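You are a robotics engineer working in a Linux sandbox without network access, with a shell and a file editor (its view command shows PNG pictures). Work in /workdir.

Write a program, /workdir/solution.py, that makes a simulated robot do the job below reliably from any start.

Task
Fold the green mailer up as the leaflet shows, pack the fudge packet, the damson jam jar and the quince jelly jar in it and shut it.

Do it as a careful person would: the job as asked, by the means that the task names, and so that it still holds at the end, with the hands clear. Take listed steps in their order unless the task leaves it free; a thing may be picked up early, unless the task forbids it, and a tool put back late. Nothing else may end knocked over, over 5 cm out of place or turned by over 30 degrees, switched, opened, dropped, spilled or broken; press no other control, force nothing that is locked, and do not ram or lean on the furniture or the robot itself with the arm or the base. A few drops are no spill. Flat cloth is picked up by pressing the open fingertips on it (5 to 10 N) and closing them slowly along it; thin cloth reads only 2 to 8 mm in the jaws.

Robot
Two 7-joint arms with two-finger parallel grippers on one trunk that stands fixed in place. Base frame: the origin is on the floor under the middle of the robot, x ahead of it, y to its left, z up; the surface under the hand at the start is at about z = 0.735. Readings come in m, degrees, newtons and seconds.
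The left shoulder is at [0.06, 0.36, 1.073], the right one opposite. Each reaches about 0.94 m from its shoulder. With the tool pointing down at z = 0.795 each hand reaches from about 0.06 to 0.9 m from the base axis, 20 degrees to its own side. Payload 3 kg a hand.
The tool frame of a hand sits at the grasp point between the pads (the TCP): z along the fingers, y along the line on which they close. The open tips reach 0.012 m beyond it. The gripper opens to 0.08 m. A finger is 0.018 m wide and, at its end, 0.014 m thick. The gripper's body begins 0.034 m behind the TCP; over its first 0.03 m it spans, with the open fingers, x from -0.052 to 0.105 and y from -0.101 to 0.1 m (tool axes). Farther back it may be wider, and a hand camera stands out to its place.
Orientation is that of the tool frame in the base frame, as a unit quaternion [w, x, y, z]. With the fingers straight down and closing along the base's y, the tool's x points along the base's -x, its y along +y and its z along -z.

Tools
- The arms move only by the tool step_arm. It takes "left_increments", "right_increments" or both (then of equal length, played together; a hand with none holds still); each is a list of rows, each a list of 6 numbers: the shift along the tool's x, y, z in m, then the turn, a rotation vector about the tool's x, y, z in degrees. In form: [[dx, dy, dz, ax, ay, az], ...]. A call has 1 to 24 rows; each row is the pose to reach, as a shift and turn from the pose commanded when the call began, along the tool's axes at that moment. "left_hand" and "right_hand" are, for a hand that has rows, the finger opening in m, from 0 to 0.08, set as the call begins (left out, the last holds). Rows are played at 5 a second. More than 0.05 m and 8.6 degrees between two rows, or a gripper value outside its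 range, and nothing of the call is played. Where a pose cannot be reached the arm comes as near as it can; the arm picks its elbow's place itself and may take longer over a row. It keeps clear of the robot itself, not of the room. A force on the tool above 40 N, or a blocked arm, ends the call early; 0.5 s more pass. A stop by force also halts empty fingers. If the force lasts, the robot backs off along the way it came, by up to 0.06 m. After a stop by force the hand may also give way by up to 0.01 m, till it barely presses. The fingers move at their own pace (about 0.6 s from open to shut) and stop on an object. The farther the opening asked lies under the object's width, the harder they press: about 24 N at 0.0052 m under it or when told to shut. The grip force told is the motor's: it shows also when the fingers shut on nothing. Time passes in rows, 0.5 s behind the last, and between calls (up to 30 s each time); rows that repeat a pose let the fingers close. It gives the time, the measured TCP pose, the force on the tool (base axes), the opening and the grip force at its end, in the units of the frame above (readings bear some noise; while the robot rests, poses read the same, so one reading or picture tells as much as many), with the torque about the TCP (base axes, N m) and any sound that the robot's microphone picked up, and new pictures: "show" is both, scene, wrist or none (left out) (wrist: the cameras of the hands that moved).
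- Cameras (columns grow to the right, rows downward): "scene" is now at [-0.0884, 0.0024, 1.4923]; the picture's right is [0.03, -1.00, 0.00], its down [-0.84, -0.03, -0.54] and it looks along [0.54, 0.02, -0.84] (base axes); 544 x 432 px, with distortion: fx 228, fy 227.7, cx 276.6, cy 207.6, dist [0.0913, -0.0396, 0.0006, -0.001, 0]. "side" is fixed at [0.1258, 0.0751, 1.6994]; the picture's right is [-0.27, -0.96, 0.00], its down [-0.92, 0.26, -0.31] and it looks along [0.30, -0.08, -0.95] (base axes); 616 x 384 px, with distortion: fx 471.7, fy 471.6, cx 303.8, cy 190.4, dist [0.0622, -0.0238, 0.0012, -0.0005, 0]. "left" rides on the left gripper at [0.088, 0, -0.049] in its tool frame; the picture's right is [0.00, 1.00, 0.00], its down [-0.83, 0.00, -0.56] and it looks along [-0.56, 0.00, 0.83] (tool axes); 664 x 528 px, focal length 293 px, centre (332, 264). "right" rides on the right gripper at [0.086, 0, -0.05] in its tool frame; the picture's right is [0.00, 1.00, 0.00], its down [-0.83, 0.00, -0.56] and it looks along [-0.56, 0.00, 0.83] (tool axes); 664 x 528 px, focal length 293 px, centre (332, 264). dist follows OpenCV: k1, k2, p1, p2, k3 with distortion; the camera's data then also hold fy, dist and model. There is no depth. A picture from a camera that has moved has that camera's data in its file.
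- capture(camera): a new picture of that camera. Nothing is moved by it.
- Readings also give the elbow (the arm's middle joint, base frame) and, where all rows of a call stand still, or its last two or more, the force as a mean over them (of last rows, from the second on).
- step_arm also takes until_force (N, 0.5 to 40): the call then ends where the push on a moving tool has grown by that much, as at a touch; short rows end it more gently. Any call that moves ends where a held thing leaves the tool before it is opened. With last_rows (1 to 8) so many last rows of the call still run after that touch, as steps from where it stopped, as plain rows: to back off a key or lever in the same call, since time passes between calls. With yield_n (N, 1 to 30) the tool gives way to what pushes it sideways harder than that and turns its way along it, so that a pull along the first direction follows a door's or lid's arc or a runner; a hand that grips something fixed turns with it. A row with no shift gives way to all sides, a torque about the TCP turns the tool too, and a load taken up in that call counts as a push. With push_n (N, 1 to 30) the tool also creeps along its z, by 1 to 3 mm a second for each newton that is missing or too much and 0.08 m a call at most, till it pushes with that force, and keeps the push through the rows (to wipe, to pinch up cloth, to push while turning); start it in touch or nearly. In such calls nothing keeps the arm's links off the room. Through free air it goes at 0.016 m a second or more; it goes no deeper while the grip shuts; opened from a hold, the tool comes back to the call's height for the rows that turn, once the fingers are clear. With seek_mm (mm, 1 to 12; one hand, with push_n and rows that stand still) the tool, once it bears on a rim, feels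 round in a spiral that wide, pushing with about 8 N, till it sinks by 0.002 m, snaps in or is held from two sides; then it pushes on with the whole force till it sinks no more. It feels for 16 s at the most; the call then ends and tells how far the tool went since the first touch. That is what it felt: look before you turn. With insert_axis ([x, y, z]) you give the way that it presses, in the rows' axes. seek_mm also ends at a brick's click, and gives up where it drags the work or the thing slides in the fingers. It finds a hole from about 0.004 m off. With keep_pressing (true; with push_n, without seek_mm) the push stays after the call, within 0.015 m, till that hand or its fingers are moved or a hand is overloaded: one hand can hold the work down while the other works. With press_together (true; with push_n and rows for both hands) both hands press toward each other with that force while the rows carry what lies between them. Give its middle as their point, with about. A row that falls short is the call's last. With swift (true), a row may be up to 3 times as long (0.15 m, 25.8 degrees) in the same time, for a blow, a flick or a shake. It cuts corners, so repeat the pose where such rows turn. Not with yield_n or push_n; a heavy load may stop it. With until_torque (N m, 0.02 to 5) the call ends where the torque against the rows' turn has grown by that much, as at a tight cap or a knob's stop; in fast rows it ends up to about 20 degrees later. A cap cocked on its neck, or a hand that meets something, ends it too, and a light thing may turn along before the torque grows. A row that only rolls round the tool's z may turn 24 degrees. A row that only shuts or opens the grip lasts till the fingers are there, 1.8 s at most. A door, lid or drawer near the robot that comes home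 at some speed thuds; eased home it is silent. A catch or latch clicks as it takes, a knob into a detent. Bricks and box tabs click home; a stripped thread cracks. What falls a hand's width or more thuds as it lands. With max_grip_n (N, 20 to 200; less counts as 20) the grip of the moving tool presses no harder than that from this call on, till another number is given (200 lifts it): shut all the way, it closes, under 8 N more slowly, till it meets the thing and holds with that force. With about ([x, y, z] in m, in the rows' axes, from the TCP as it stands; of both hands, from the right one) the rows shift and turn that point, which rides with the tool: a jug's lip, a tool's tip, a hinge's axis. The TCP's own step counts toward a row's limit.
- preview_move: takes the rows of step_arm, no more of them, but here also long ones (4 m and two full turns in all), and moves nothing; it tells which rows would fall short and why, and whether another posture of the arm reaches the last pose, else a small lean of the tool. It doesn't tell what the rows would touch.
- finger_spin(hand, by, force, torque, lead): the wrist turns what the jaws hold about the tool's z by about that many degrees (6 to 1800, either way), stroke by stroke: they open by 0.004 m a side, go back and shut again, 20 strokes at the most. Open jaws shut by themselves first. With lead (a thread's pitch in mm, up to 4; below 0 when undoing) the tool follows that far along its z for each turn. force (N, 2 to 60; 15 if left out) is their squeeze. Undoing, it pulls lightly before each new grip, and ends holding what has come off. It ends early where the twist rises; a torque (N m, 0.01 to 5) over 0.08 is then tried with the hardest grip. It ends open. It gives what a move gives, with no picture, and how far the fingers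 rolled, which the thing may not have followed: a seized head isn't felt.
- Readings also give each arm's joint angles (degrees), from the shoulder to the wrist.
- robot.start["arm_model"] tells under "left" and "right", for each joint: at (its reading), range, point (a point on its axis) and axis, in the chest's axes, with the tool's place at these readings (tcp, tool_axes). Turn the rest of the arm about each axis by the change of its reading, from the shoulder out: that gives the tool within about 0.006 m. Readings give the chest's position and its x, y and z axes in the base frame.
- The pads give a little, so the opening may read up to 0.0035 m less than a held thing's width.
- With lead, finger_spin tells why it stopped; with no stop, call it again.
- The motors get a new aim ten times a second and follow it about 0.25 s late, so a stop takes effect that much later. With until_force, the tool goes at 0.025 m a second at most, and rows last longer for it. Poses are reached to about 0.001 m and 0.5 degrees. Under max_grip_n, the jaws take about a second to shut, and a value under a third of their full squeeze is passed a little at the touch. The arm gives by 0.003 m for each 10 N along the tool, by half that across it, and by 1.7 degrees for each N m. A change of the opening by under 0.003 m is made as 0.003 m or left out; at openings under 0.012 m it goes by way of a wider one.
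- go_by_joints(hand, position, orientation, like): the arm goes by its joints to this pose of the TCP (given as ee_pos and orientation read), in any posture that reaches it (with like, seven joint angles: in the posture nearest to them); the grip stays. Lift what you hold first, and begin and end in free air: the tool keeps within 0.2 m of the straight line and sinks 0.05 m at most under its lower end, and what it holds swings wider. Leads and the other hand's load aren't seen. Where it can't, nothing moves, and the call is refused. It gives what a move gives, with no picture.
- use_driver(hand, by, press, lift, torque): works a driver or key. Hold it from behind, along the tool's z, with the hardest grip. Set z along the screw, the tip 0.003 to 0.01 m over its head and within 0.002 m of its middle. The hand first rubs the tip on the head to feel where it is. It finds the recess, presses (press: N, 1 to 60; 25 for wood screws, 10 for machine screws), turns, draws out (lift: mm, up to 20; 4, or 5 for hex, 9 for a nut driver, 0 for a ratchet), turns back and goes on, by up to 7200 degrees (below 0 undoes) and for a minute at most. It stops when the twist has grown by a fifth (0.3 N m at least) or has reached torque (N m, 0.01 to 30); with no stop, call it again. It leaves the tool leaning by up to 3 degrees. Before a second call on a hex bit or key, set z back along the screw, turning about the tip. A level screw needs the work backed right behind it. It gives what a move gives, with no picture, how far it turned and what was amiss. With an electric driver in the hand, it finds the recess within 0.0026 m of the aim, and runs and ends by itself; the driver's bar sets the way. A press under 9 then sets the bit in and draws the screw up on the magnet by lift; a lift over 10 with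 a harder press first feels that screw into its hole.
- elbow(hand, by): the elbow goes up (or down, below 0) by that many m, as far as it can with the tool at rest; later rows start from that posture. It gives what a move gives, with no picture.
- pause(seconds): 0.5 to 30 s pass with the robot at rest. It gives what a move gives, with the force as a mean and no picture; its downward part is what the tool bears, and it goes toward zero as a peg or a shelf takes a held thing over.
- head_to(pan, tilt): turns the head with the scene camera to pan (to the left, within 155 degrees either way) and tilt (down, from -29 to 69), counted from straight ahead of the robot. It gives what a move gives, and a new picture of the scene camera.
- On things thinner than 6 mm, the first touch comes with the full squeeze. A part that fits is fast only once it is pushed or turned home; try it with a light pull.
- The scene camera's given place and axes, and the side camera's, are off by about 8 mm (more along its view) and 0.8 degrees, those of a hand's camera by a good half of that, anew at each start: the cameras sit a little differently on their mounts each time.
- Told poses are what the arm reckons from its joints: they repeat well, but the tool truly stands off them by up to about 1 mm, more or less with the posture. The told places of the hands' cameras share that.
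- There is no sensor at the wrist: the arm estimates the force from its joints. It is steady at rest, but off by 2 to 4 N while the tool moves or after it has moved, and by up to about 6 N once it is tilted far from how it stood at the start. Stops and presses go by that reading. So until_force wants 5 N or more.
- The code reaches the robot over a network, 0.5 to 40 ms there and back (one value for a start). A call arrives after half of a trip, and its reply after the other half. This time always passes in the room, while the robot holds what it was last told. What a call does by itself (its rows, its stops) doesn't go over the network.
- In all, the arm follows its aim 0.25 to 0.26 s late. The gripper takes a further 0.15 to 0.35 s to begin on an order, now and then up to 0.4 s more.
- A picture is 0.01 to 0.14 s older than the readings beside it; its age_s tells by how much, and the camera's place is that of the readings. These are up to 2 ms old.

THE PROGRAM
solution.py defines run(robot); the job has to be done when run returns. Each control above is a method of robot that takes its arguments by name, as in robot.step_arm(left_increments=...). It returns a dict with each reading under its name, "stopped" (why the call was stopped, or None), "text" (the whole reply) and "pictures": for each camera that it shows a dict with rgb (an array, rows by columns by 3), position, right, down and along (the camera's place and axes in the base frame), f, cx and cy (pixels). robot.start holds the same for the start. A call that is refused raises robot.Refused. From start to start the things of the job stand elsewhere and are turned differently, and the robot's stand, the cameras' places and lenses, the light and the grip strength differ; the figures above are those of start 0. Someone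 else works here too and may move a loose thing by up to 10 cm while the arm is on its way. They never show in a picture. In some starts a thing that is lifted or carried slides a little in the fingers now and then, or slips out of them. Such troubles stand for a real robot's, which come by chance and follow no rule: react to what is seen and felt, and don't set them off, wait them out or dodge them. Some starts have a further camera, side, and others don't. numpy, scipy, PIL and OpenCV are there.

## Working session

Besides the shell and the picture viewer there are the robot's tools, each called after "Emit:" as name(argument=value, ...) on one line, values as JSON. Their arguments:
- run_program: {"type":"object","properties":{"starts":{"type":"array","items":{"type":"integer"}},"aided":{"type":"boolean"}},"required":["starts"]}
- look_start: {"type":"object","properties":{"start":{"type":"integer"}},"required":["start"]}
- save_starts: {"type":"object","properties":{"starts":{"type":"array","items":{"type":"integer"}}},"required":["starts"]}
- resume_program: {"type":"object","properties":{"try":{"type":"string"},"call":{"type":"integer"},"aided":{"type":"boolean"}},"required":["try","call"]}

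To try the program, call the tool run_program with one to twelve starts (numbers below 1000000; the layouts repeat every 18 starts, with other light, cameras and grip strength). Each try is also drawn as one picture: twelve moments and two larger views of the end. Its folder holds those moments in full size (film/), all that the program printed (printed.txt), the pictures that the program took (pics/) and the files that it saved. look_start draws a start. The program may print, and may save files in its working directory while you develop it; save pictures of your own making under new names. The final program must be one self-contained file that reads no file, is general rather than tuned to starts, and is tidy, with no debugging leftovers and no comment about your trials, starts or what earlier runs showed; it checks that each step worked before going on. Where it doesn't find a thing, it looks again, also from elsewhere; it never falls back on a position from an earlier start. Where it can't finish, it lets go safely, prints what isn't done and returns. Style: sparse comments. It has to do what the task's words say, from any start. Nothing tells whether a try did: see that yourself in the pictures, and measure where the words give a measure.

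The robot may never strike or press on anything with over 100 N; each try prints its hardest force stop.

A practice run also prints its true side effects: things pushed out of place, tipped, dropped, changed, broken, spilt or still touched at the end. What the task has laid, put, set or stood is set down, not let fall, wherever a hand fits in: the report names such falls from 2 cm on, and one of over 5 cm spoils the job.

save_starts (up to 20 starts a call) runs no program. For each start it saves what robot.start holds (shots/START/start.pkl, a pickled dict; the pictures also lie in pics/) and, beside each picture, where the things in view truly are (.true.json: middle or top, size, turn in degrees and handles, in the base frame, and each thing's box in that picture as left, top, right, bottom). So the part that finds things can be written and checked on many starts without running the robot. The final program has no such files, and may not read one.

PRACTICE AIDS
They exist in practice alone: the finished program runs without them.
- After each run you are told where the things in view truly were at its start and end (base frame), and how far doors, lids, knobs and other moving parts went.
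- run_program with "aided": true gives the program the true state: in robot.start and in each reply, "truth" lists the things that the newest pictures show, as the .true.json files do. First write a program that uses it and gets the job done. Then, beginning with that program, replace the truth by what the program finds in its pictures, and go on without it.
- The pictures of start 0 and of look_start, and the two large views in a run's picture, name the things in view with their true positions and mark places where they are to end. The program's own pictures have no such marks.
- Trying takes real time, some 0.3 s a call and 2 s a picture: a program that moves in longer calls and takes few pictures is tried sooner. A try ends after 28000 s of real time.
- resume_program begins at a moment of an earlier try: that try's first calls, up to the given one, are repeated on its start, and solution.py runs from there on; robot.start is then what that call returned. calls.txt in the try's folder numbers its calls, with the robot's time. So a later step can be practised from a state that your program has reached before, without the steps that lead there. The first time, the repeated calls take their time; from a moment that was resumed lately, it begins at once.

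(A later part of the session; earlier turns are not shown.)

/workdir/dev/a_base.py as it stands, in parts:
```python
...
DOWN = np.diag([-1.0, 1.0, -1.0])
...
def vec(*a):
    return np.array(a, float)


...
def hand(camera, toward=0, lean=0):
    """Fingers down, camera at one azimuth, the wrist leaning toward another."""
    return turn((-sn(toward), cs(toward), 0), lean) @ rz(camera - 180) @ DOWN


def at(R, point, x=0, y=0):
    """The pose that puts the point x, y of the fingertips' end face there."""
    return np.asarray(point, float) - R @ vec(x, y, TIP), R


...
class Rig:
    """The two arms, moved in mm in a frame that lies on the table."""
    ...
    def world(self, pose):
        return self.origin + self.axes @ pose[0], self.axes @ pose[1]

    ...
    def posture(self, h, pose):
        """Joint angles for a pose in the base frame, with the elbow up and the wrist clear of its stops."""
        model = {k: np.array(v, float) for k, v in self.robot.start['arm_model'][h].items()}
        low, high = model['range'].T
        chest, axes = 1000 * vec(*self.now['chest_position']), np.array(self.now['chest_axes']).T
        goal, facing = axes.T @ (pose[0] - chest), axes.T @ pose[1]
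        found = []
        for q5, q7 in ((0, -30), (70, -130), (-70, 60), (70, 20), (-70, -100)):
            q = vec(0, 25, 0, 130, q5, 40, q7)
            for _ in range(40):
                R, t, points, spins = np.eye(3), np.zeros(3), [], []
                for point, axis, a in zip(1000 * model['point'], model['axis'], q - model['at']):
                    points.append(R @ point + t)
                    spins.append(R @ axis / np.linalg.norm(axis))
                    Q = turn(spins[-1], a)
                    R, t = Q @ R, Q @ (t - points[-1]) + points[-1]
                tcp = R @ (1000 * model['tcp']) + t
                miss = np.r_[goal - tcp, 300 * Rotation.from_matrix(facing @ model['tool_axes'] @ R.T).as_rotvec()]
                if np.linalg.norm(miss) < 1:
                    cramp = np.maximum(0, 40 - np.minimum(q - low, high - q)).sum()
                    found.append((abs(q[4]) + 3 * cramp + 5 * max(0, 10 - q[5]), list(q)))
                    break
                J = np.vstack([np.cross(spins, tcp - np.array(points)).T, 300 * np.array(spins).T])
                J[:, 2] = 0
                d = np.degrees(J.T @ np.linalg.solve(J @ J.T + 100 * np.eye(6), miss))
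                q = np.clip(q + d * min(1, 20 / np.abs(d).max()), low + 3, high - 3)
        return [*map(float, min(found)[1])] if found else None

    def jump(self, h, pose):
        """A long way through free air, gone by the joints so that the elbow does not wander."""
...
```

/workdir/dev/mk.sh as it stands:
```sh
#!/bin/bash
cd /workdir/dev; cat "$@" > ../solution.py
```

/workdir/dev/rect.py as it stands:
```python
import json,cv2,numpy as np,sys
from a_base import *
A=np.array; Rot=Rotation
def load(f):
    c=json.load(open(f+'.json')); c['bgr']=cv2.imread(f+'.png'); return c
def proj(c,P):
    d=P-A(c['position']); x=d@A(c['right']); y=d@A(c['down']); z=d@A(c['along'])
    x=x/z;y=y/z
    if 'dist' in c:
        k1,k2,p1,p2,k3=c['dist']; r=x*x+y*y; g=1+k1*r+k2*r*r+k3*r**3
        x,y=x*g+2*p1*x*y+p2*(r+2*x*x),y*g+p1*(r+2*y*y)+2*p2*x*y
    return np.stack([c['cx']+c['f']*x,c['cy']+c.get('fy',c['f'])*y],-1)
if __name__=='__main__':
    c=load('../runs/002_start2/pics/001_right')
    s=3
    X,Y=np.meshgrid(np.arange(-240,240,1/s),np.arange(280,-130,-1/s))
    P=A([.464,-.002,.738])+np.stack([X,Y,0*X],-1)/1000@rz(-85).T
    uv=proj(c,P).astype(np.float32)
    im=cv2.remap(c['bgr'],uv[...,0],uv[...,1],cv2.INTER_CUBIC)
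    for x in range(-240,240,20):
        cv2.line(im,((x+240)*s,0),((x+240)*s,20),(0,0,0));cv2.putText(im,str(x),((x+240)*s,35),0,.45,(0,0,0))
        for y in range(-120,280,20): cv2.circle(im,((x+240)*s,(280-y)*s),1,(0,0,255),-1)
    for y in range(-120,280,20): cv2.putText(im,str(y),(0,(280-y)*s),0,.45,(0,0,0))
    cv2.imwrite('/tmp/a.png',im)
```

```bash
cd /workdir/dev; cat z_dbg.py; echo ------; cat b_flat.py; echo ------; cat m4.py; echo -----; cat t6.py; echo ----; cat geo.py; echo ---; cat t5.py
```

```text
TRUE={'base':'green mailer','front':'front wall','back':'back wall','lid':'lid','flap':'tuck flap'}
for n,w in(('L','left'),('R','right')):
    for k,v in(('fear','front ear'),('bear','back ear'),('out','outer wall'),('top','wall top'),('in','inner wall'),('wing','lid wing')): TRUE[k+n]=w+' '+v
MID={'base':(0,0),'front':(0,-80),'back':(0,80.6),'lid':(0,159.4)}
for n,s in(('L',-1),('R',1)):
    for k,v in(('fear',(108.8,-79)),('bear',(108.8,79)),('out',(122.4,0)),('top',(157.3,0)),('in',(191.3,0)),('wing',(102.5,159.1))): MID[k+n]=(s*v[0],v[1])
TH={}
def trace(rig,reply):
    if 'as was asked' in (reply['stopped'] or ''): return
    ex=[l for l in reply['text'].split('\n') if not l.startswith(('time','left_','right_','chest','head','left joints','right joints','stops so','truth'))]
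    print('  MSG',' | '.join(ex)[:260]); say(rig,'  ',*HANDS)
def say(rig,tag,*hs):
    for h in hs: print(f"{tag} {h[0]} p={rig.pose(h)[0].round().astype(int)} F={rig.force(h).round().astype(int)} o={rig.opening(h):.0f} q={np.round(rig.now[h+'_joint angles']).astype(int)}".replace('  ',' '))
def truth(rig,*cams):
    new={}
    for c in cams or ('scene',):
        for x in rig.call('capture',camera=c).get('truth') or (): new[x['name'].replace('green mailer ','')]=x
    TH.update(new)
    folds={k:TH[v]['now'] for k,v in TRUE.items() if 'now' in TH.get(v,{})}
    def fresh(k): return k=='base' or (TRUE[k] in new and fresh(HINGES[k][0]))
    ks=[k for k in MID if TRUE[k] in new and fresh(k)]
    m=TH.get('green mailer')
    if len(ks)<2: return (m['centre'][0]*1000,m['centre'][1]*1000,m['yaw']),folds,new
    P=np.array([on(k,folds,*MID[k])[:2] for k in ks]); Q=np.array([new[TRUE[k]]['centre'][:2] for k in ks])*1000
    a=(P-P.mean(0))@[1,1j]; b=(Q-Q.mean(0))@[1,1j]; yaw=np.degrees(np.angle((b*a.conj()).sum()))
    return (*(Q.mean(0)-rz(yaw)[:2,:2]@P.mean(0)),yaw),folds,new
def look(rig,tag,*cams,only=None):
    pose,folds,new=truth(rig,*cams); m=TH['green mailer']
    d=rig.axes.T@(vec(*pose[:2],735)-rig.origin)
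    print(tag,' '.join(f"{k}={v:.0f}{'?'*(TRUE[k] not in new)}" for k,v in folds.items() if abs(v)>2.5 and (only is None or k in only.split())),f"|{d[0]:.0f},{d[1]:.0f},{wrap(pose[2]-np.degrees(np.arctan2(rig.axes[1,0],rig.axes[0,0]))):.1f}",f"t{m['tilt']}"*(m['tilt']>0))
    return pose,folds
def see(rig,*cams):
    pose,folds,_=truth(rig,*cams); rig.frame(*pose); return pose,folds
COUNT=[0]
_call=Rig.call
def _counted(self,name,**kw):
    COUNT[0]+=1; return _call(self,name,**kw)
Rig.call=_counted
def mark(t): print('@',COUNT[0],t)
------


def rest(rig, *hands, height=150):
    for h in hands:
        rig.rise(h, height)
        rig.jump(h, rig.local((vec(470, 340 * SIGN[h], rig.origin[2] + 230), DOWN)))


def slide_blank(rig, target):
    """Two fingertips turn and slide the flat blank, stroke by stroke."""
    hub = vec(0, 40, 0)
    for _ in range(8):
        (x, y, yaw), _ = see(rig)
        left = wrap(target[2] - yaw)
        if abs(left) < 3 and np.hypot(target[0] - x, target[1] - y) < 10:
            return
        a = left / max(1, np.ceil(abs(left) / 60))
        rig.frame()
        start, end = vec(x, y, 0) + rz(yaw) @ hub, vec(*target[:2], 0) + rz(target[2]) @ hub

        def poses(t, z):
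            line = a * (t - .5)
            return {h: at(hand(180 + line, line + 90 * SIGN[h], 8),
                          start + (end - start) * t + rz(line) @ vec(0, 115 * SIGN[h], z), y=14 * SIGN[h]) for h in HANDS}

        def play(*marks, **kw):
            rig.move({h: [poses(*m)[h] for m in marks] for h in HANDS}, **kw)

        for h in HANDS:
            rig.jump(h, poses(0, 120)[h])
        play((0, 12), jaws=dict.fromkeys(HANDS, 0))
        play((0, -2), step=3)
        say(rig,'press',*HANDS)
        play(*[(t, -2) for t in np.linspace(0, 1, 13)], step=10)
        play((1, 10), (1, 120))
        rest(rig, *HANDS)
        look(rig,'slid')
    raise Trouble('the blank did not slide into place')


def hold_down(rig, h, point, toward, force=18, jaws=45):
    """Presses two fingertips on flat card, with the wrist leaning out of the way."""
    R = hand(toward + 180, toward, 45)
    rig.travel(h, at(R, (*point, 15), -9), 150, jaws)
    rig.go(h, at(R, (*point, 3 - force / 2.4), -9), step=3)


def wall_grasp(h, angle, x=60, lean=0, height=45, roll=0):
    """The pose that holds the front wall, with the base rolled up about the back crease."""
    out = 90 + 90 * SIGN[h]
    hinge = vec(0, 49, 1.5)
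    p = on('front', {'front': angle}, -SIGN[h] * x, -49 - height)
    return hinge + rx(-roll) @ (p - hinge), rx(90 - angle - roll) @ hand(out, out, lean)


def fold_front(rig):
    """A finger comes up under the front wall, which juts out over the table's edge."""
    def finger(a):
        R = hand(0, -90, np.interp(a, (30, 60, 112), (30, 25, 10)))
        edge = on('front', {'front': a}, 55, -112, -1.5) + vec(0, 8.5, -14)
        return at(R, edge if a < 55 else on('front', {'front': a}, 55, -96, -1.5), 0, 14 * np.sign(R[1, 1]))

    hold_down(rig, 'left', (-45, 18), 90)
    say(rig,'hold','left')
    rig.travel('right', shifted(finger(0), 0, -14, 0), 100, 0)
    say(rig,'under','right')
    rig.go('right', finger(0), step=3)
    say(rig,'touch','right'); look(rig,'touch','right')
    rig.go('right', *map(finger, range(5, 41, 5)))
    say(rig,'40','right'); look(rig,'40','right')
    rig.go('right', *map(finger, range(45, 116, 5)))
    say(rig,'115',*HANDS); look(rig,'115','right')
    rig.go('right', *map(finger, range(110, 54, -5)), shifted(finger(55), 0, -10, 70))
    look(rig,'rel','right')


def grasp_wall(rig, h, angle, x=60, lean=0):
    rig.go(h, wall_grasp(h, angle, x, lean, 100), jaws=40)
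    rig.go(h, wall_grasp(h, angle, x, lean), step=12)
    rig.grip(h, 0)


def fold_back(rig, front):
    """The base is rolled up by the front wall while the lid is held flat."""
    rig.by('left', 0, 0, 25, step=10)
    hold_down(rig, 'left', (-55, 165), 180)
    say(rig,'hold2','left')

    def roll(*angles):
        rig.go('right', *[wall_grasp('right', front - np.interp(b, (20, 80), (0, 18)), roll=b) for b in angles])

    for a in (0,25,50,75):
        roll(*range(a+5,a+26,5)); say(rig,f'roll{a+25}',*HANDS); look(rig,'  ','scene','side')
    roll(*range(95, 59, -5)); look(rig,'60','scene','side')
    rig.go('left', shifted(rig.aim('left'), 0, 0, 20), shifted(rig.aim('left'), -150, 0, 80), step=15)
    roll(*range(55, -1, -5))
------
def run(robot):
    rig=Rig(robot); COUNT[0]=34
    slide_blank(rig,(318,100,-90)); see(rig); mark('slid')
    fold_front(rig); mark('front')
    _,f=see(rig,'right'); grasp_wall(rig,'right',f['front']); say(rig,'grasp','right'); look(rig,'grasp','right'); mark('grasped')
    fold_back(rig,f['front']); look(rig,'back','scene','side'); mark('back')
-----
from a_base import *
import pickle,time,types
st=pickle.load(open('../shots/0/start.pkl','rb'))
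rig=Rig(types.SimpleNamespace(start=st)); rig.frame(275,100,-90)
for h,p in(('right',at(hand(0,-90,30),(55,-120,100))),('left',at(hand(270,90,45),(-45,18,150))),('left',at(hand(0,180,45),(-55,165,150))),('right',rig.local((vec(470,-340,965),DOWN)))):
    t=time.time(); print(np.round(rig.posture(h,rig.world(p))),time.time()-t)
----
"""offline geometric model, box frame in mm"""
import numpy as np, mujoco, cv2, itertools
from a_base import *
A=np.array
import kin
def box(x0,x1,y0,y1,z0,z1): return A(list(itertools.product((x0,x1),(y0,y1),(z0,z1))),float)
def prism(poly): return A([(x,y,z) for x,y in poly for z in(-1.5,1.5)],float)
def rect(x0,x1,y0,y1): return [(x0,y0),(x1,y0),(x1,y1),(x0,y1)]
mir=lambda P,sx,sy=1:[(sx*x,sy*y) for x,y in P]
EAR=[(87.5,51),(132.5,51),(132.5,94),(105,110),(87.5,110)]
WING=[(80,115),(96,117),(112,126),(126,141),(133,157),(133,181),(80,199)]
FLAP=[(-74.5,206.6),(74.5,206.6),(74.5,245),(69,258),(56,263),(-56,263),(-69,258),(-74.5,245)]
# name: parent, hinge point, axis, outline
PAN={'base':(None,None,None,rect(-90.8,90.8,-49,49)),
 'front':('base',(0,-49),(-1,0),rect(-87.5,87.5,-112,-49)),
 'back':('base',(0,49),(1,0),rect(-87.5,87.5,49,112)),
 'lid':('back',(0,112),(1,0),rect(-80,80,112,206.6)),
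 'flap':('lid',(0,206.6),(1,0),FLAP)}
for n,s in(('L',-1),('R',1)):
    PAN['fear'+n]=('front',(s*87.5,0),(0,-s),mir(EAR,s,-1)); PAN['bear'+n]=('back',(s*87.5,0),(0,-s),mir(EAR,s))
    PAN['out'+n]=('base',(s*90.8,0),(0,-s),mir(rect(90.8,153.8,-50,50),s))
    PAN['top'+n]=('out'+n,(s*153.8,0),(0,-s),mir(rect(153.8,160.7,-49,49),s))
    PAN['in'+n]=('top'+n,(s*160.7,0),(0,-s),mir([(160.7,-45),(222,-42.5),(222,42.5),(160.7,45)],s))
    PAN['wing'+n]=('lid',(s*80,0),(0,-s),mir(WING,s))
def panels(ang):
    T={}
    for n,(par,h,ax,_) in PAN.items():
        if par is None: T[n]=(np.eye(3),A([0,0,1.5])); continue
        Q=kin.rot(A([*ax,0.]),np.radians(ang.get(n,0))); h=A([*h,0.]); R,t=T[par]
        T[n]=(R@Q,t+R@(h-Q@h))
    return T
def pt(ang,n,x,y,z=0):
    R,t=panels(ang)[n]; return R@A([x,y,z],float)+t
def cyl(r,z0,z1,n=12): return A([(r*np.cos(a),r*np.sin(a),z) for a in np.arange(n)*2*np.pi/n for z in(z0,z1)])
HAND={'body':np.vstack([box(-20,20,-100,100,-34,-35),box(-22,22,-101,101,-45,-46),box(-32,32,-100,100,-80,-92),box(-30,30,-85,85,-99,-100)]),
 'plug':box(-52,-25,-17,17,-85,-40),'cam':box(72,108,-16,16,-75,-36),'arm':box(20,80,-9,9,-100,-55),'l7':cyl(45,-100,-262)}
def finger(s): return {'tip':box(-9,9,0,s*14,-6,12.3),'root':np.vstack([box(-9,9,0,s*14,-6,-5),box(-10.5,10.5,0,s*26,-33,-34)])}
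PARTS={}
for n,v in PAN.items(): PARTS[n]=prism(v[3])
for h in('left','right'):
    for k,v in HAND.items(): PARTS[h[0]+'.'+k]=v
    for s,n in((1,'P'),(-1,'N')):
        for k,v in finger(s).items(): PARTS[h[0]+'.'+k+n]=v
CAPS={'l6':(50,80),'l6b':(42,88),'l5d':(42,20),'l5t':(30,140),'l5':(60,100),'l4':(60,120),'l3':(60,150),'l2':(62,120),'l1':(65,283)}
x='<mujoco><asset>'+''.join(f'<mesh name="{n}" vertex="{" ".join(map(str,(v/1000).ravel()))}"/>' for n,v in PARTS.items())+'</asset><worldbody>'
x+=''.join(f'<body name="{n}" mocap="true"><geom name="{n}" type="mesh" mesh="{n}"/></body>' for n in PARTS)
x+=''.join(f'<body name="{h}.{n}" mocap="true"><geom name="{h}.{n}" type="capsule" size="{r/1000} {l/2000}"/></body>' for h in'lr' for n,(r,l) in CAPS.items())
M=mujoco.MjModel.from_xml_string(x+'</worldbody></mujoco>'); Dd=mujoco.MjData(M)
GID={M.geom(i).name:i for i in range(M.ngeom)}
POSE={}
_q=np.zeros(4)
def put(n,R,t):
    POSE[n]=(R,t); i=M.body_mocapid[M.geom_bodyid[GID[n]]]; Dd.mocap_pos[i]=t/1000; mujoco.mju_mat2Quat(_q,np.ascontiguousarray(R).ravel()); Dd.mocap_quat[i]=_q
def zframe(z):
    z=z/np.linalg.norm(z); x=np.cross(z,[0,0,1.] if abs(z[2])<.9 else [1.,0,0]); x/=np.linalg.norm(x); return A([x,np.cross(z,x),z]).T
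from scipy.optimize import nnls
def hulldist(a,b):
    U,V=verts(a),verts(b); m=U.mean(0); U=U-m; V=V-m; w=1e4
    K=np.vstack([np.hstack([U.T,-V.T]),w*np.r_[np.ones(len(U)),np.zeros(len(V))],w*np.r_[np.zeros(len(U)),np.ones(len(V))]])
    return float(nnls(K,A([0,0,0,w,w]),maxiter=2000)[1])
class Scene:
    def __init__(s,cx=.48,cy=0,yaw=-90): s.c=A([cx,cy,.735]); s.M=rz(yaw); s.q={}; s.has=set(); s.box({})
    def box(s,ang):
        s.ang=dict(ang)
        for n,(R,t) in panels(ang).items(): put(n,R,t)
    def hand(s,h,p,R,op=0):
        p=A(p,float); s.has.add(h)
        for k in HAND: put(h[0]+'.'+k,R,p)
        for g,n in((1,'P'),(-1,'N')):
            for k in('tip','root'): put(h[0]+'.'+k+n,R,p+R[:,1]*g*op/2)
    def arm(s,h,q):
        s.q[h]=q; p,R,P,X=kin.fk(h,q,True); P=(P-s.c)@s.M*1000; X=X@s.M*(A([1,1,1,1,1,-1,1]) if h=='left' else A([-1,1,-1,1,-1,1,-1]))[:,None]; W=P[5]; f=-X[4]; o=np.cross(X[5],X[6]); o*=np.sign(o@(P[6]-W)); u=-X[2]
        C={'l6':(W+30*X[5],X[5]),'l6b':(W+44*o,o),'l5d':(W+75*X[5],X[5]),'l5t':(W-130*f+78*X[5],f),'l5':(W-260*f,f),'l4':(P[3],X[3]),'l3':(P[1]+171*u,u),'l2':(P[1],X[1]),'l1':(P[1]+191*X[0],X[0])}
        for n,(c,z) in C.items(): put(h[0]+'.'+n,zframe(z),c)
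    def world(s,p,R): return s.c+s.M@A(p,float)/1000,s.M@R
    def solve(s,h,p,R,op=0,q0=None,q3=None):
        s.hand(h,p,R,op); q,e=kin.ik(h,*s.world(p,R),s.q[h] if q0 is None else q0,q3=q3); s.arm(h,q); return q,e
    def parts(s,h,arm=True): return [n for n in POSE if n.startswith(h[0]+'.') and (arm or n[2:] not in CAPS)]
    def dist(s,As,Bs,far=60,skip=()):
        mujoco.mj_kinematics(M,Dd); best=(far,None,None); G=Dd.geom_xpos; rb=M.geom_rbound
        for a in As:
            i=GID[a]
            for b in Bs:
                j=GID[b]
                if (a[2:],b) in skip: continue
                d=G[i]-G[j]
                if (d@d)**.5-rb[i]-rb[j]>best[0]/1000: continue
                d=mujoco.mj_geomDistance(M,Dd,i,j,far/1000,None)*1000
                if abs(d)<1e-4: d=hulldist(a,b)
                if d<best[0]-1e-6: best=(round(d,1),a,b)
        return best
    def table(s,As):
        best=(1e3,None)
        for a in As:
            R,t=POSE[a]
            if a[2:] in CAPS: r,l=CAPS[a[2:]]; z=t[2]-abs(R[2,2])*l/2-r+(400 if a[2:]=='l1' else 0)
            else: z=(PARTS[a]@R[2]).min()+t[2]
            if z<best[0]: best=(round(float(z),1),a)
        return best
def verts(n):
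    R,t=POSE[n]
    if n[2:] in CAPS and n[1]=='.':
        r,l=CAPS[n[2:]]; v=np.vstack([cyl(r,-l/2,l/2),cyl(r*.7,-l/2-r*.7,l/2+r*.7),[[0,0,l/2+r],[0,0,-l/2-r]]])
    else: v=PARTS[n]
    return v@R.T+t
from scipy.spatial import ConvexHull
def render(az=-60,el=30,sc=1.3,ctr=(0,0,80),size=(520,460),names=None):
    f=-A([cs(el)*cs(az),cs(el)*sn(az),sn(el)]); r=A([-sn(az),cs(az),0]); u=np.cross(r,f); W,H=size
    im=np.full((H,W,3),235,np.uint8); zb=np.full((H,W),1e9); yy,xx=np.mgrid[:H,:W]
    for n in names or POSE:
        v=verts(n)-A(ctr); P=np.c_[W/2+sc*v@r,H/2-sc*v@u,v@f]; hull=ConvexHull(v)
        col=A((70,160,70) if n in PAN else (200,140,110) if n[0]=='l' else (110,140,220))*(.55 if n[2:] in('cam','plug','arm') else 1)
        for tri,eq in zip(hull.simplices,hull.equations):
            if eq[:3]@f>-1e-3: continue
            T=P[tri]; x0,y0=np.maximum(T[:,:2].min(0).astype(int),0); x1,y1=np.minimum(T[:,:2].max(0).astype(int)+2,(W,H))
            if x1<=x0 or y1<=y0: continue
            m=np.zeros((y1-y0,x1-x0),np.uint8); cv2.fillConvexPoly(m,np.round((T[:,:2]-(x0,y0))*16).astype(np.int32),1,shift=4)
            c=np.linalg.lstsq(np.c_[T[:,:2],np.ones(3)],T[:,2],rcond=None)[0]; z=np.clip(c[0]*xx[y0:y1,x0:x1]+c[1]*yy[y0:y1,x0:x1]+c[2],T[:,2].min(),T[:,2].max())
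            k=(m>0)&(z<zb[y0:y1,x0:x1]); zb[y0:y1,x0:x1][k]=z[k]; im[y0:y1,x0:x1][k]=col*(.7+.3*eq[:3]@A([.3,-.5,.81]))
    e=np.abs(cv2.Laplacian(np.minimum(zb,500),cv2.CV_64F))>5; im[e]//=2
    return im
def overlay(s,pic,names=None,up=2):
    from rect import load,proj
    c=load(pic); im=cv2.resize(c['bgr'],None,fx=up,fy=up,interpolation=cv2.INTER_CUBIC)
    for n in names or POSE:
        w=s.c+verts(n)@s.M.T/1000
        if ((w-A(c['position']))@A(c['along'])).min()<.02: continue
        uv=(proj(c,w)+.5)*up-.5
        cv2.polylines(im,[cv2.convexHull(uv.astype(np.int32))],True,(0,255,255) if n in PAN else (0,0,255),1)
    return im
TIPS=('tipP','tipN','rootP','rootN')
def report(s,h,tag,touch=(),e=0):
    o='left' if h=='right' else 'right'
    sk={(t,n) for t in TIPS for n in touch}
    a=s.dist(s.parts(h),list(PAN),skip=sk); t=s.dist([h[0]+'.'+k for k in TIPS],touch) if touch else None
    b=s.dist(s.parts(h),s.parts(o),120) if o in s.has else None
    f=lambda r:'-' if r is None or r[1] is None else ' '.join(map(str,r))
    print(f'{tag}: q={s.q[h].round().astype(int)}{" IKERR" if e>1e-3 else ""} box[{f(a)}] touch[{f(t)}] arm[{f(b)}] table{s.table([n for n in s.parts(h) if n[2:] not in TIPS])} side {max(abs((s.c+verts(h[0]+'.'+k)@s.M.T/1000)[:,1]).max() for k in('l4','l5','l6','l7')):.2f}')
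Q0={'left':[7,-11,6,141,2,50,12],'right':[17,4,5,117,0,59,22]}
def reach(s,h,pose,op=0,fresh=False):
    """follows the pose from the last one in small steps, as the robot would"""
    if fresh or h not in s.q: s.q[h]=A(Q0[h],float)
    q=s.q[h]; p0,R0=kin.fk(h,q); p1,R1=s.world(*pose); w=Rotation.from_matrix(R0.T@R1).as_rotvec(); n=max(1,int(np.degrees(np.linalg.norm(w))/15),int(np.linalg.norm(p1-p0)/.08))
    for i in range(1,n+1): q,e=kin.ik(h,p0+(p1-p0)*i/n,R0@Rotation.from_rotvec(w*i/n).as_matrix(),q)
    s.hand(h,*pose,op); s.arm(h,q); return e
def chk(s,h,pose,tag,touch=(),op=0,fresh=False): report(s,h,tag,touch,reach(s,h,pose,op,fresh))
---
from geo import *
def lifter(a,lean,x):
    R=hand(0,-90,lean); sg=np.sign(R[1,1])
    p=on('front',{'front':a},x,-112,-1.5)+vec(0,8.5,-14) if a<55 else on('front',{'front':a},x,-96,-1.5)
    return at(R,p,0,14*sg)
def wall(f,b,x,lean):
    "front grasp with the base rolled up by b about the back hinge"
    c=vec(0,49,1.5); R=rx(90-f)@hand(0,0,lean); p=on('front',{'front':f},x,-94)
    return c+rx(-b)@(p-c),rx(-b)@R
for cx,cy in ((.275,.1),(.275,.16),(.455,.1)):
  s=Scene(cx,cy,-90); print('cx',cx,cy)
  s.box({}); R=hand(270,90,45); chk(s,'left',at(R,(-45,18,3),-9),'hold',['base'],40,True)
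  for a,l in((0,30),(30,30),(60,25),(112,10)):
    s.box({'front':a}); chk(s,'right',lifter(a,l,55),f' f{a}',['front'],0,a==0)
  s.box({'front':68}); chk(s,'right',wall(68,0,60,20),' grasp',['front'],3)
  chk(s,'left',at(R,(-55,98,3),-9),'hold2',['back'],40)
  for f,b in((68,0),(50,45),(45,70),(45,97)):
    T=panels({'front':f,'back':b}); c=vec(0,49,1.5)
    for n,(Q,t) in T.items(): put(n,rx(-b)@Q,c+rx(-b)@(t-c))
    chk(s,'right',wall(f,b,60,20),f' roll{b}',['front'],3); print('     holder-card',s.dist(s.parts('left'),['base','outL','topL','inL','front','fearL']))
```

```bash
cd /workdir/dev; python3 - <<'E'
s=open('a_base.py').read()
s=s.replace("1000 * vec(*self.now['chest_position']), np.array(self.now['chest_axes']).T","1000 * vec(*self.robot.start['chest position']), np.array(self.robot.start['chest axes']).T")
open('a_base.py','w').write(s)
E
python3 t6.py; python3 -c "
import pickle
st=pickle.load(open('../shots/0/start.pkl','rb')); print(st.keys()); print(st['arm_model']['left']['range']); print(st['arm_model']['right']['range'])"; ./mk.sh a_base.py z_dbg.py b_flat.py m4.py
```

```text
[ 83.   7.   0. 150. -60.  35.  47.] 0.022617578506469727
[ 30.   4.   0. 144.  22.  74.  16.] 0.007109642028808594
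[ 17.   0.   0. 152.  77.  44.  40.] 0.013502120971679688
[  3. -14.   0. 152.   0.  42.   3.] 0.0063800811767578125
dict_keys(['stopped', 'text', 'time', 'left_ee_pos', 'left_orientation', 'left_wrist_force', 'left_moment', 'left_opening', 'left_grip_force', 'left_joint angles', 'left_elbow', 'right_ee_pos', 'right_orientation', 'right_wrist_force', 'right_moment', 'right_opening', 'right_grip_force', 'right_joint angles', 'right_elbow', 'chest position', 'chest axes', 'head pan, tilt', 'pictures', 'arm_model'])
[[-164.0, 164.0], [-99.0, 99.0], [-164.0, 164.0], [6.0, 174.0], [-164.0, 164.0], [-33.0, 179.0], [-209.0, 119.0]]
[[-164.0, 164.0], [-99.0, 99.0], [-164.0, 164.0], [6.0, 174.0], [-164.0, 164.0], [-33.0, 179.0], [-209.0, 119.0]]
```

View /workdir/start0/pics/000_scene.png

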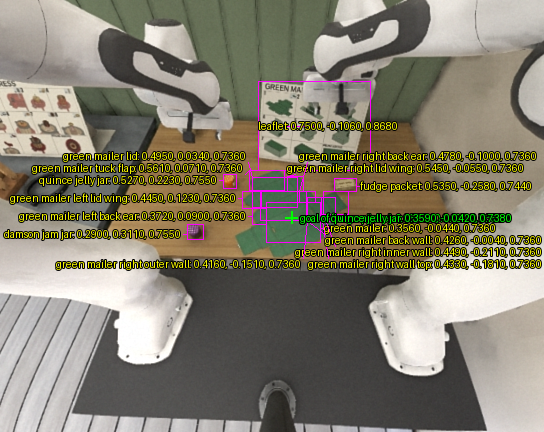

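Emit:
resume_program(try="042_start4", call=34, aided=true)

```text
start 4: the program crashed; ended at 123 s after 44 calls; force stops 0; side effects: treat fudge broken; treat box is still touched; picture: runs/048_start4/film.png
truly, at the start (base frame, m): green mailer middle [0.458, 0.042, 0.736], turned 40.0 degrees; fudge packet middle [0.344, -0.242, 0.744], turned 117.0 degrees; green mailer inside top [0.455, 0.046, 0.738], turned 40.0 degrees; damson jam jar middle [0.414, 0.286, 0.755], turned -87.0 degrees; quince jelly jar middle [0.563, 0.285, 0.755], turned -8.0 degrees; green mailer left front ear middle [0.424, -0.088, 0.736], turned to -0.0 degrees (shut 90.0, open 0.0); green mailer left outer wall middle [0.363, -0.036, 0.736], turned to -0.0 degrees (shut 90.0, open 0.0); green mailer left wall top middle [0.336, -0.058, 0.736], turned to -0.0 degrees (shut 90.0, open 0.0); green mailer left inner wall middle [0.31, -0.079, 0.736], turned to -0.0 degrees (shut 90.0, open 0.0); green mailer front wall middle [0.509, -0.019, 0.736], turned to 0.0 degrees (shut 90.0, open 0.0); green mailer right inner wall middle [0.605, 0.164, 0.736], turned to -0.0 degrees (shut 90.0, open 0.0); green mailer left back ear middle [0.324, 0.034, 0.736], turned to 0.0 degrees (shut 90.0, open 0.0); green mailer right wall top middle [0.579, 0.143, 0.736], turned to -0.0 degrees (shut 90.0, open 0.0); green mailer right lid wing middle [0.435, 0.23, 0.736], turned to 0.0 degrees (shut 90.0, open 0.0); green mailer right back ear middle [0.491, 0.173, 0.736], turned to 0.0 degrees (shut 90.0, open 0.0); green mailer back wall middle [0.406, 0.105, 0.736], turned to -0.0 degrees (shut 90.0, open 0.0)
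truly, at the end (base frame, m): green mailer middle [0.32, 0.099, 0.736], turned -88.0 degrees; fudge packet middle [0.42, -0.44, 0.744], turned -180.0 degrees; green mailer inside top [0.324, 0.099, 0.738], turned -88.0 degrees; damson jam jar middle [0.381, 0.47, 0.755], turned -87.0 degrees; quince jelly jar middle [0.5, 0.47, 0.755], turned -8.0 degrees; green mailer back wall middle [0.4, 0.102, 0.736], turned to 0.0 degrees (shut 90.0, open 0.0); green mailer left outer wall middle [0.315, 0.221, 0.737], turned to 0.0 degrees (shut 90.0, open 0.0); green mailer front wall middle [0.24, 0.096, 0.737], turned to 0.0 degrees (shut 90.0, open 0.0); green mailer right front ear middle [0.245, -0.013, 0.737], turned to 0.1 degrees (shut 90.0, open 0.0); green mailer left back ear middle [0.395, 0.211, 0.737], turned to 0.0 degrees (shut 90.0, open 0.0); green mailer left wall top middle [0.314, 0.256, 0.737], turned to 0.0 degrees (shut 90.0, open 0.0); green mailer left front ear middle [0.237, 0.205, 0.737], turned to 0.1 degrees (shut 90.0, open 0.0); green mailer lid middle [0.479, 0.105, 0.737], turned to 0.0 degrees (shut 90.0, open 0.0); green mailer left inner wall middle [0.313, 0.29, 0.737], turned to -0.1 degrees (shut 90.0, open 0.0); green mailer left lid wing middle [0.475, 0.207, 0.737], turned to 0.0 degrees (shut 90.0, open 0.0); green mailer right outer wall middle [0.324, -0.023, 0.737], turned to 0.0 degrees (shut 90.0, open 0.0)
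truly, parts that move: green mailer left front ear turns from 90 (shut) to 0 (open) degrees: -0 at the start, -0 to 0.1 on the way, 0.1 at the end; green mailer left outer wall turns from 90 (shut) to 0 (open) degrees: -0 at the start, -0 to 0.1 on the way, 0 at the end; green mailer left wall top turns from 90 (shut) to 0 (open) degrees: -0 at the start, -0.1 to -0 on the way, 0 at the end; green mailer left inner wall turns from 90 (shut) to 0 (open) degrees: -0 at the start, -0.1 to -0 on the way, -0.1 at the end; green mailer front wall turns from 90 (shut) to 0 (open) degrees: 0 at the start, 0 to 0 on the way, 0 at the end; green mailer right inner wall turns from 90 (shut) to 0 (open) degrees: -0 at the start, -0 to -0 on the way, 0 at the end; green mailer left back ear turns from 90 (shut) to 0 (open) degrees: 0 at the start, 0 to 0.2 on the way, 0 at the end; green mailer right wall top turns from 90 (shut) to 0 (open) degrees: -0 at the start, -0 to 0.2 on the way, 0.2 at the end
press l p=[442 77 16] F=[-2 3 11] o=0 q=[ 32 28  6 142 19  3 42]
press r p=[ 521 -112  16] F=[-3 -1 11] o=0 q=[ 24 32  4 129 18 19 -13]
slid  |376,45,-27.8 
press l p=[367 180 16] F=[-4 -1 17] o=0 q=[ 9 24 28 158 51 -8 -1]
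press r p=[422 -19 16] F=[-3 1 11] o=0 q=[ 40 30  5 136 23 12  6]
slid  |337,72,-52.6 
press l p=[336 194 16] F=[-1 -1 12] o=0 q=[ -7 29 45 162 58 -18 -6]
press r p=[402 -1 16] F=[-1 -2 11] o=0 q=[ 41 30  6 136 21 11  7]
slid  |320,99,-87.8 
@ 73 slid
hold l p=[-44 20 18] F=[-2 -6 25] o=44 q=[ 26 30  3 134 23 59 11]
  MSG right hand out of reach, approached as far as the arm can: row 3 (row 3: the arm would meet the robot's body; short by 0.037 m and 0.0 degrees)
  l p=[-44 20 18] F=[-1 -6 26] o=44 q=[ 26 30  3 134 23 59 11]
  r p=[ 55 -136  27] F=[-1 1 2] o=0 q=[ 74 22  1 144 -83 29 62]
Traceback (most recent call last):
  File "solution.py", line 381, in run
    fold_front(rig); mark('front')
    ~~~~~~~~~~^^^^^
  File "solution.py", line 346, in fold_front
    rig.travel('right', shifted(finger(0), 0, -14, 0), 100, 0)
    ~~~~~~~~~~^^^^^^^^^^^^^^^^^^^^^^^^^^^^^^^^^^^^^^^^^^^^^^^^
  File "solution.py", line 241, in travel
    self.go(h, pose, step=step, jaws=jaws)
    ~~~~~~~^^^^^^^^^^^^^^^^^^^^^^^^^^^^^^^
  File "solution.py", line 181, in go
    return self.move({h: poses}, step, swing, {h: jaws}, **kw)
           ~~~~~~~~~^^^^^^^^^^^^^^^^^^^^^^^^^^^^^^^^^^^^^^^^^^
  File "solution.py", line 174, in move
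    raise Trouble('a pose is out of reach')
<run_path>.Trouble: a pose is out of reach
```

View /workdir/runs/048_start4/film.png

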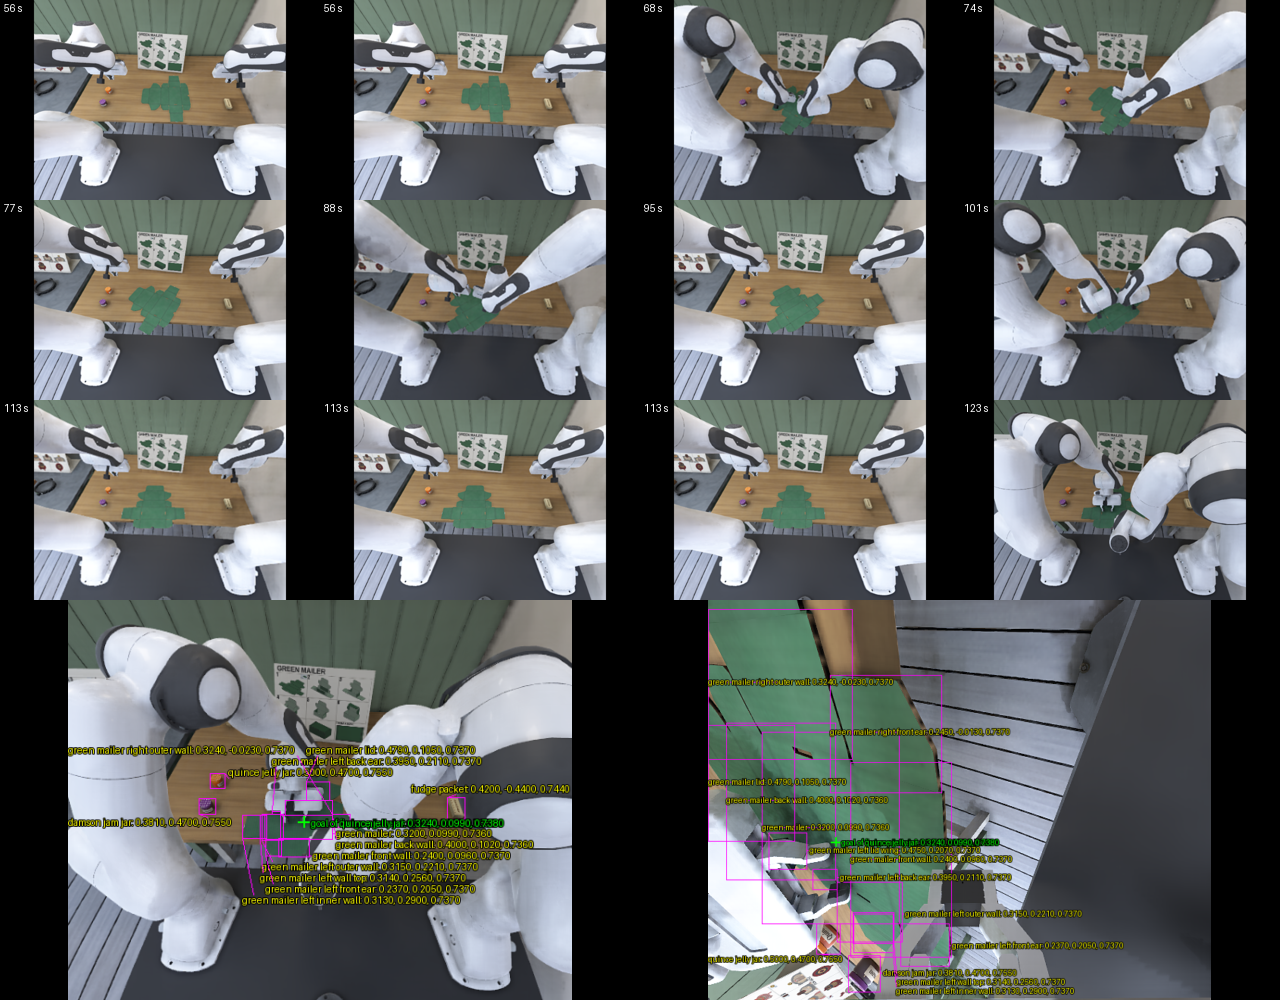

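```bash
cd /workdir/dev; tail -12 ../runs/048_start4/calls.txt | cut -c1-150; cat > m5.py <<'E'
def run(robot):
    rig=Rig(robot)
    rig.jump('right',at(DOWN,(250,-100,100)))
    def pv(p,R):
        p0,R0=rig.goal['right']; a=rig.world(at(R,(p[0],p[1],100))); b=rig.world(at(R,p))
        rows=[[*map(float,R0.T@(x-p0)/1000),*map(float,Rotation.from_matrix(R0.T@Q).as_rotvec(degrees=True))] for x,Q in(a,b)]
        print(p,robot.preview_move(right_increments=rows)['text'].replace('\n',' ')[:230])
    for x in(100,120,130,140,150): pv((x,-50,-35),DOWN)
E
./mk.sh a_base.py z_dbg.py m5.py
```

```text
67 107.3 s step_arm
68 109.2 s go_by_joints
69 110.0 s step_arm
70 112.8 s go_by_joints
71 112.8 s capture
72 112.8 s capture
73 112.8 s capture
74 115.1 s go_by_joints
75 116.9 s step_arm
76 118.8 s step_arm
77 121.8 s go_by_joints
78 122.9 s step_arm
```

Emit:
resume_program(try="048_start4", call=73, aided=true)

```text
start 4: the program ran to its end; ended at 115 s after 6 calls; force stops 0; side effects: treat fudge broken; picture: runs/049_start4/film.png
truly, at the start (base frame, m): green mailer middle [0.458, 0.042, 0.736], turned 40.0 degrees; fudge packet middle [0.344, -0.242, 0.744], turned 117.0 degrees; green mailer inside top [0.455, 0.046, 0.738], turned 40.0 degrees; damson jam jar middle [0.414, 0.286, 0.755], turned -87.0 degrees; quince jelly jar middle [0.563, 0.285, 0.755], turned -8.0 degrees; green mailer left front ear middle [0.424, -0.088, 0.736], turned to -0.0 degrees (shut 90.0, open 0.0); green mailer left outer wall middle [0.363, -0.036, 0.736], turned to -0.0 degrees (shut 90.0, open 0.0); green mailer left wall top middle [0.336, -0.058, 0.736], turned to -0.0 degrees (shut 90.0, open 0.0); green mailer left inner wall middle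 [0.31, -0.079, 0.736], turned to -0.0 degrees (shut 90.0, open 0.0); green mailer front wall middle [0.509, -0.019, 0.736], turned to 0.0 degrees (shut 90.0, open 0.0); green mailer right inner wall middle [0.605, 0.164, 0.736], turned to -0.0 degrees (shut 90.0, open 0.0); green mailer left back ear middle [0.324, 0.034, 0.736], turned to 0.0 degrees (shut 90.0, open 0.0); green mailer right wall top middle [0.579, 0.143, 0.736], turned to -0.0 degrees (shut 90.0, open 0.0); green mailer right lid wing middle [0.435, 0.23, 0.736], turned to 0.0 degrees (shut 90.0, open 0.0); green mailer right back ear middle [0.491, 0.173, 0.736], turned to 0.0 degrees (shut 90.0, open 0.0); green mailer back wall middle [0.406, 0.105, 0.736], turned to -0.0 degrees (shut 90.0, open 0.0)
truly, at the end (base frame, m): green mailer middle [0.32, 0.099, 0.737], turned -88.0 degrees; fudge packet middle [0.42, -0.44, 0.744], turned -180.0 degrees; green mailer inside top [0.324, 0.099, 0.738], turned -88.0 degrees; damson jam jar middle [0.381, 0.47, 0.755], turned -87.0 degrees; quince jelly jar middle [0.5, 0.47, 0.755], turned -8.0 degrees; green mailer right inner wall middle [0.327, -0.092, 0.737], turned to 0.0 degrees (shut 90.0, open 0.0); green mailer right wall top middle [0.326, -0.058, 0.737], turned to 0.2 degrees (shut 90.0, open 0.0); green mailer right front ear middle [0.245, -0.013, 0.737], turned to 0.1 degrees (shut 90.0, open 0.0); green mailer right outer wall middle [0.324, -0.023, 0.737], turned to 0.0 degrees (shut 90.0, open 0.0); green mailer right back ear middle [0.403, -0.007, 0.737], turned to 0.1 degrees (shut 90.0, open 0.0); green mailer front wall middle [0.24, 0.096, 0.737], turned to 0.0 degrees (shut 90.0, open 0.0); green mailer left lid wing middle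 [0.475, 0.207, 0.737], turned to 0.0 degrees (shut 90.0, open 0.0); green mailer left back ear middle [0.395, 0.211, 0.737], turned to 0.0 degrees (shut 90.0, open 0.0); green mailer back wall middle [0.4, 0.102, 0.736], turned to 0.0 degrees (shut 90.0, open 0.0); green mailer right lid wing middle [0.483, 0.003, 0.737], turned to 0.1 degrees (shut 90.0, open 0.0); green mailer left inner wall middle [0.312, 0.29, 0.737], turned to -0.1 degrees (shut 90.0, open 0.0)
truly, parts that move: green mailer left front ear turns from 90 (shut) to 0 (open) degrees: -0 at the start, -0 to 0.1 on the way, 0.1 at the end; green mailer left outer wall turns from 90 (shut) to 0 (open) degrees: -0 at the start, -0 to 0.1 on the way, 0 at the end; green mailer left wall top turns from 90 (shut) to 0 (open) degrees: -0 at the start, -0.1 to -0 on the way, 0 at the end; green mailer left inner wall turns from 90 (shut) to 0 (open) degrees: -0 at the start, -0.1 to -0 on the way, -0.1 at the end; green mailer front wall turns from 90 (shut) to 0 (open) degrees: 0 at the start, 0 to 0 on the way, 0 at the end; green mailer right inner wall turns from 90 (shut) to 0 (open) degrees: -0 at the start, -0 to -0 on the way, 0 at the end; green mailer left back ear turns from 90 (shut) to 0 (open) degrees: 0 at the start, 0 to 0.2 on the way, 0 at the end; green mailer right wall top turns from 90 (shut) to 0 (open) degrees: -0 at the start, -0 to 0.2 on the way, 0.2 at the end
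(100, -50, -35) right hand would fall short: row 2 (row 2: the arm would meet the robot's body; short by 0.045 m and 0.0 degrees; no clear posture reaches the last pose from here)
(120, -50, -35) right hand would fall short: row 2 (row 2: the arm would meet the robot's body; short by 0.045 m and 0.0 degrees; no clear posture reaches the last pose from here)
(130, -50, -35) right hand would fall short: row 2 (row 2: the arm would meet the robot's body; short by 0.045 m and 0.0 degrees; no clear posture reaches the last pose from here)
(140, -50, -35) right hand would fall short: row 2 (row 2: the arm would meet the robot's body; short by 0.045 m and 0.0 degrees; no clear posture reaches the last pose from here)
(150, -50, -35) right hand would fall short: row 2 (row 2: the arm would meet the robot's body; short by 0.045 m and 0.0 degrees; no clear posture reaches the last pose from here)
```

```bash
cd /workdir/dev; cat > m5.py <<'E'
import re
def run(robot):
    rig=Rig(robot)
    rig.jump('right',at(DOWN,(250,-100,100)))
    def pv(p,R):
        p0,R0=rig.goal['right']; a=rig.world(at(R,(p[0],p[1],100))); b=rig.world(at(R,p))
        rows=[[*map(float,R0.T@(x-p0)/1000),*map(float,Rotation.from_matrix(R0.T@Q).as_rotvec(degrees=True))] for x,Q in(a,b)]
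        t=robot.preview_move(right_increments=rows)['text']; m=re.search(r'short by ([\d.]+)',t)
        return (round(p[2]+1000*float(m.group(1))) if m else 'ok')
    for nm,R in(('down',DOWN),('B20',hand(0,180,20)),('A0',hand(-90))):
      for y in(-50,100):
        print(nm,y,[(x,pv((x,y,-30),R)) for x in(150,155,160,165,170,175,180,190,200,220,240,260)])
E
./mk.sh a_base.py z_dbg.py m5.py; cat top.py | head -30; cat lay.py | head -30
```

```text
from rect import *
import glob
def topview(c,s=400,z=.735):
    X,Y=np.meshgrid(np.arange(1.15,.1,-1/s),np.arange(.7,-.7,-1/s),indexing='ij')
    uv=proj(c,np.stack([X,Y,0*X+z],-1)).astype(np.float32)
    return cv2.remap(c['bgr'],uv[...,0],uv[...,1],cv2.INTER_CUBIC)
ims=[]
for s in range(18):
    im=topview(load(f'../shots/{s}/pics/000_scene'),280)
    for x in np.arange(.2,1.1,.1):
        r=int((1.15-x)*280); cv2.line(im,(150,r),(156,r),(0,0,255)); cv2.line(im,(240,r),(246,r),(0,0,255)); cv2.putText(im,'%.1f'%x,(0,r+4),0,.35,(0,0,255))
    cv2.putText(im,str(s),(30,25),0,.8,(255,0,0),2); ims.append(im)
ims+=[0*im]*2
cv2.imwrite('/tmp/a.png',np.vstack([np.hstack(ims[i*5:i*5+5]) for i in range(4)]))
import json,glob,pickle,numpy as np
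for s in range(18):
    T={}
    for f in glob.glob(f'../shots/{s}/**/*.true.json',recursive=True):
        for t in json.load(open(f))['things']: T[t['name']]=t
    st=pickle.load(open(f'../shots/{s}/start.pkl','rb'))
    f=lambda n:'-' if n not in T else f"{T[n]['centre'][0]:.2f},{T[n]['centre'][1]:.2f},{T[n].get('yaw',0):.0f}"
    print(s,'box',f('green mailer'),'z',T['green mailer']['centre'][2],'fudge',f('fudge packet'),'dam',f('damson jam jar'),'qui',f('quince jelly jar'),'leaf',f('leaflet'),list(st['pictures'])[3:],np.round(st['left_ee_pos'],2),np.round(st['right_ee_pos'],2),[k for k in T if 'mailer' not in k and k not in('fudge packet','damson jam jar','quince jelly jar','leaflet')])
```

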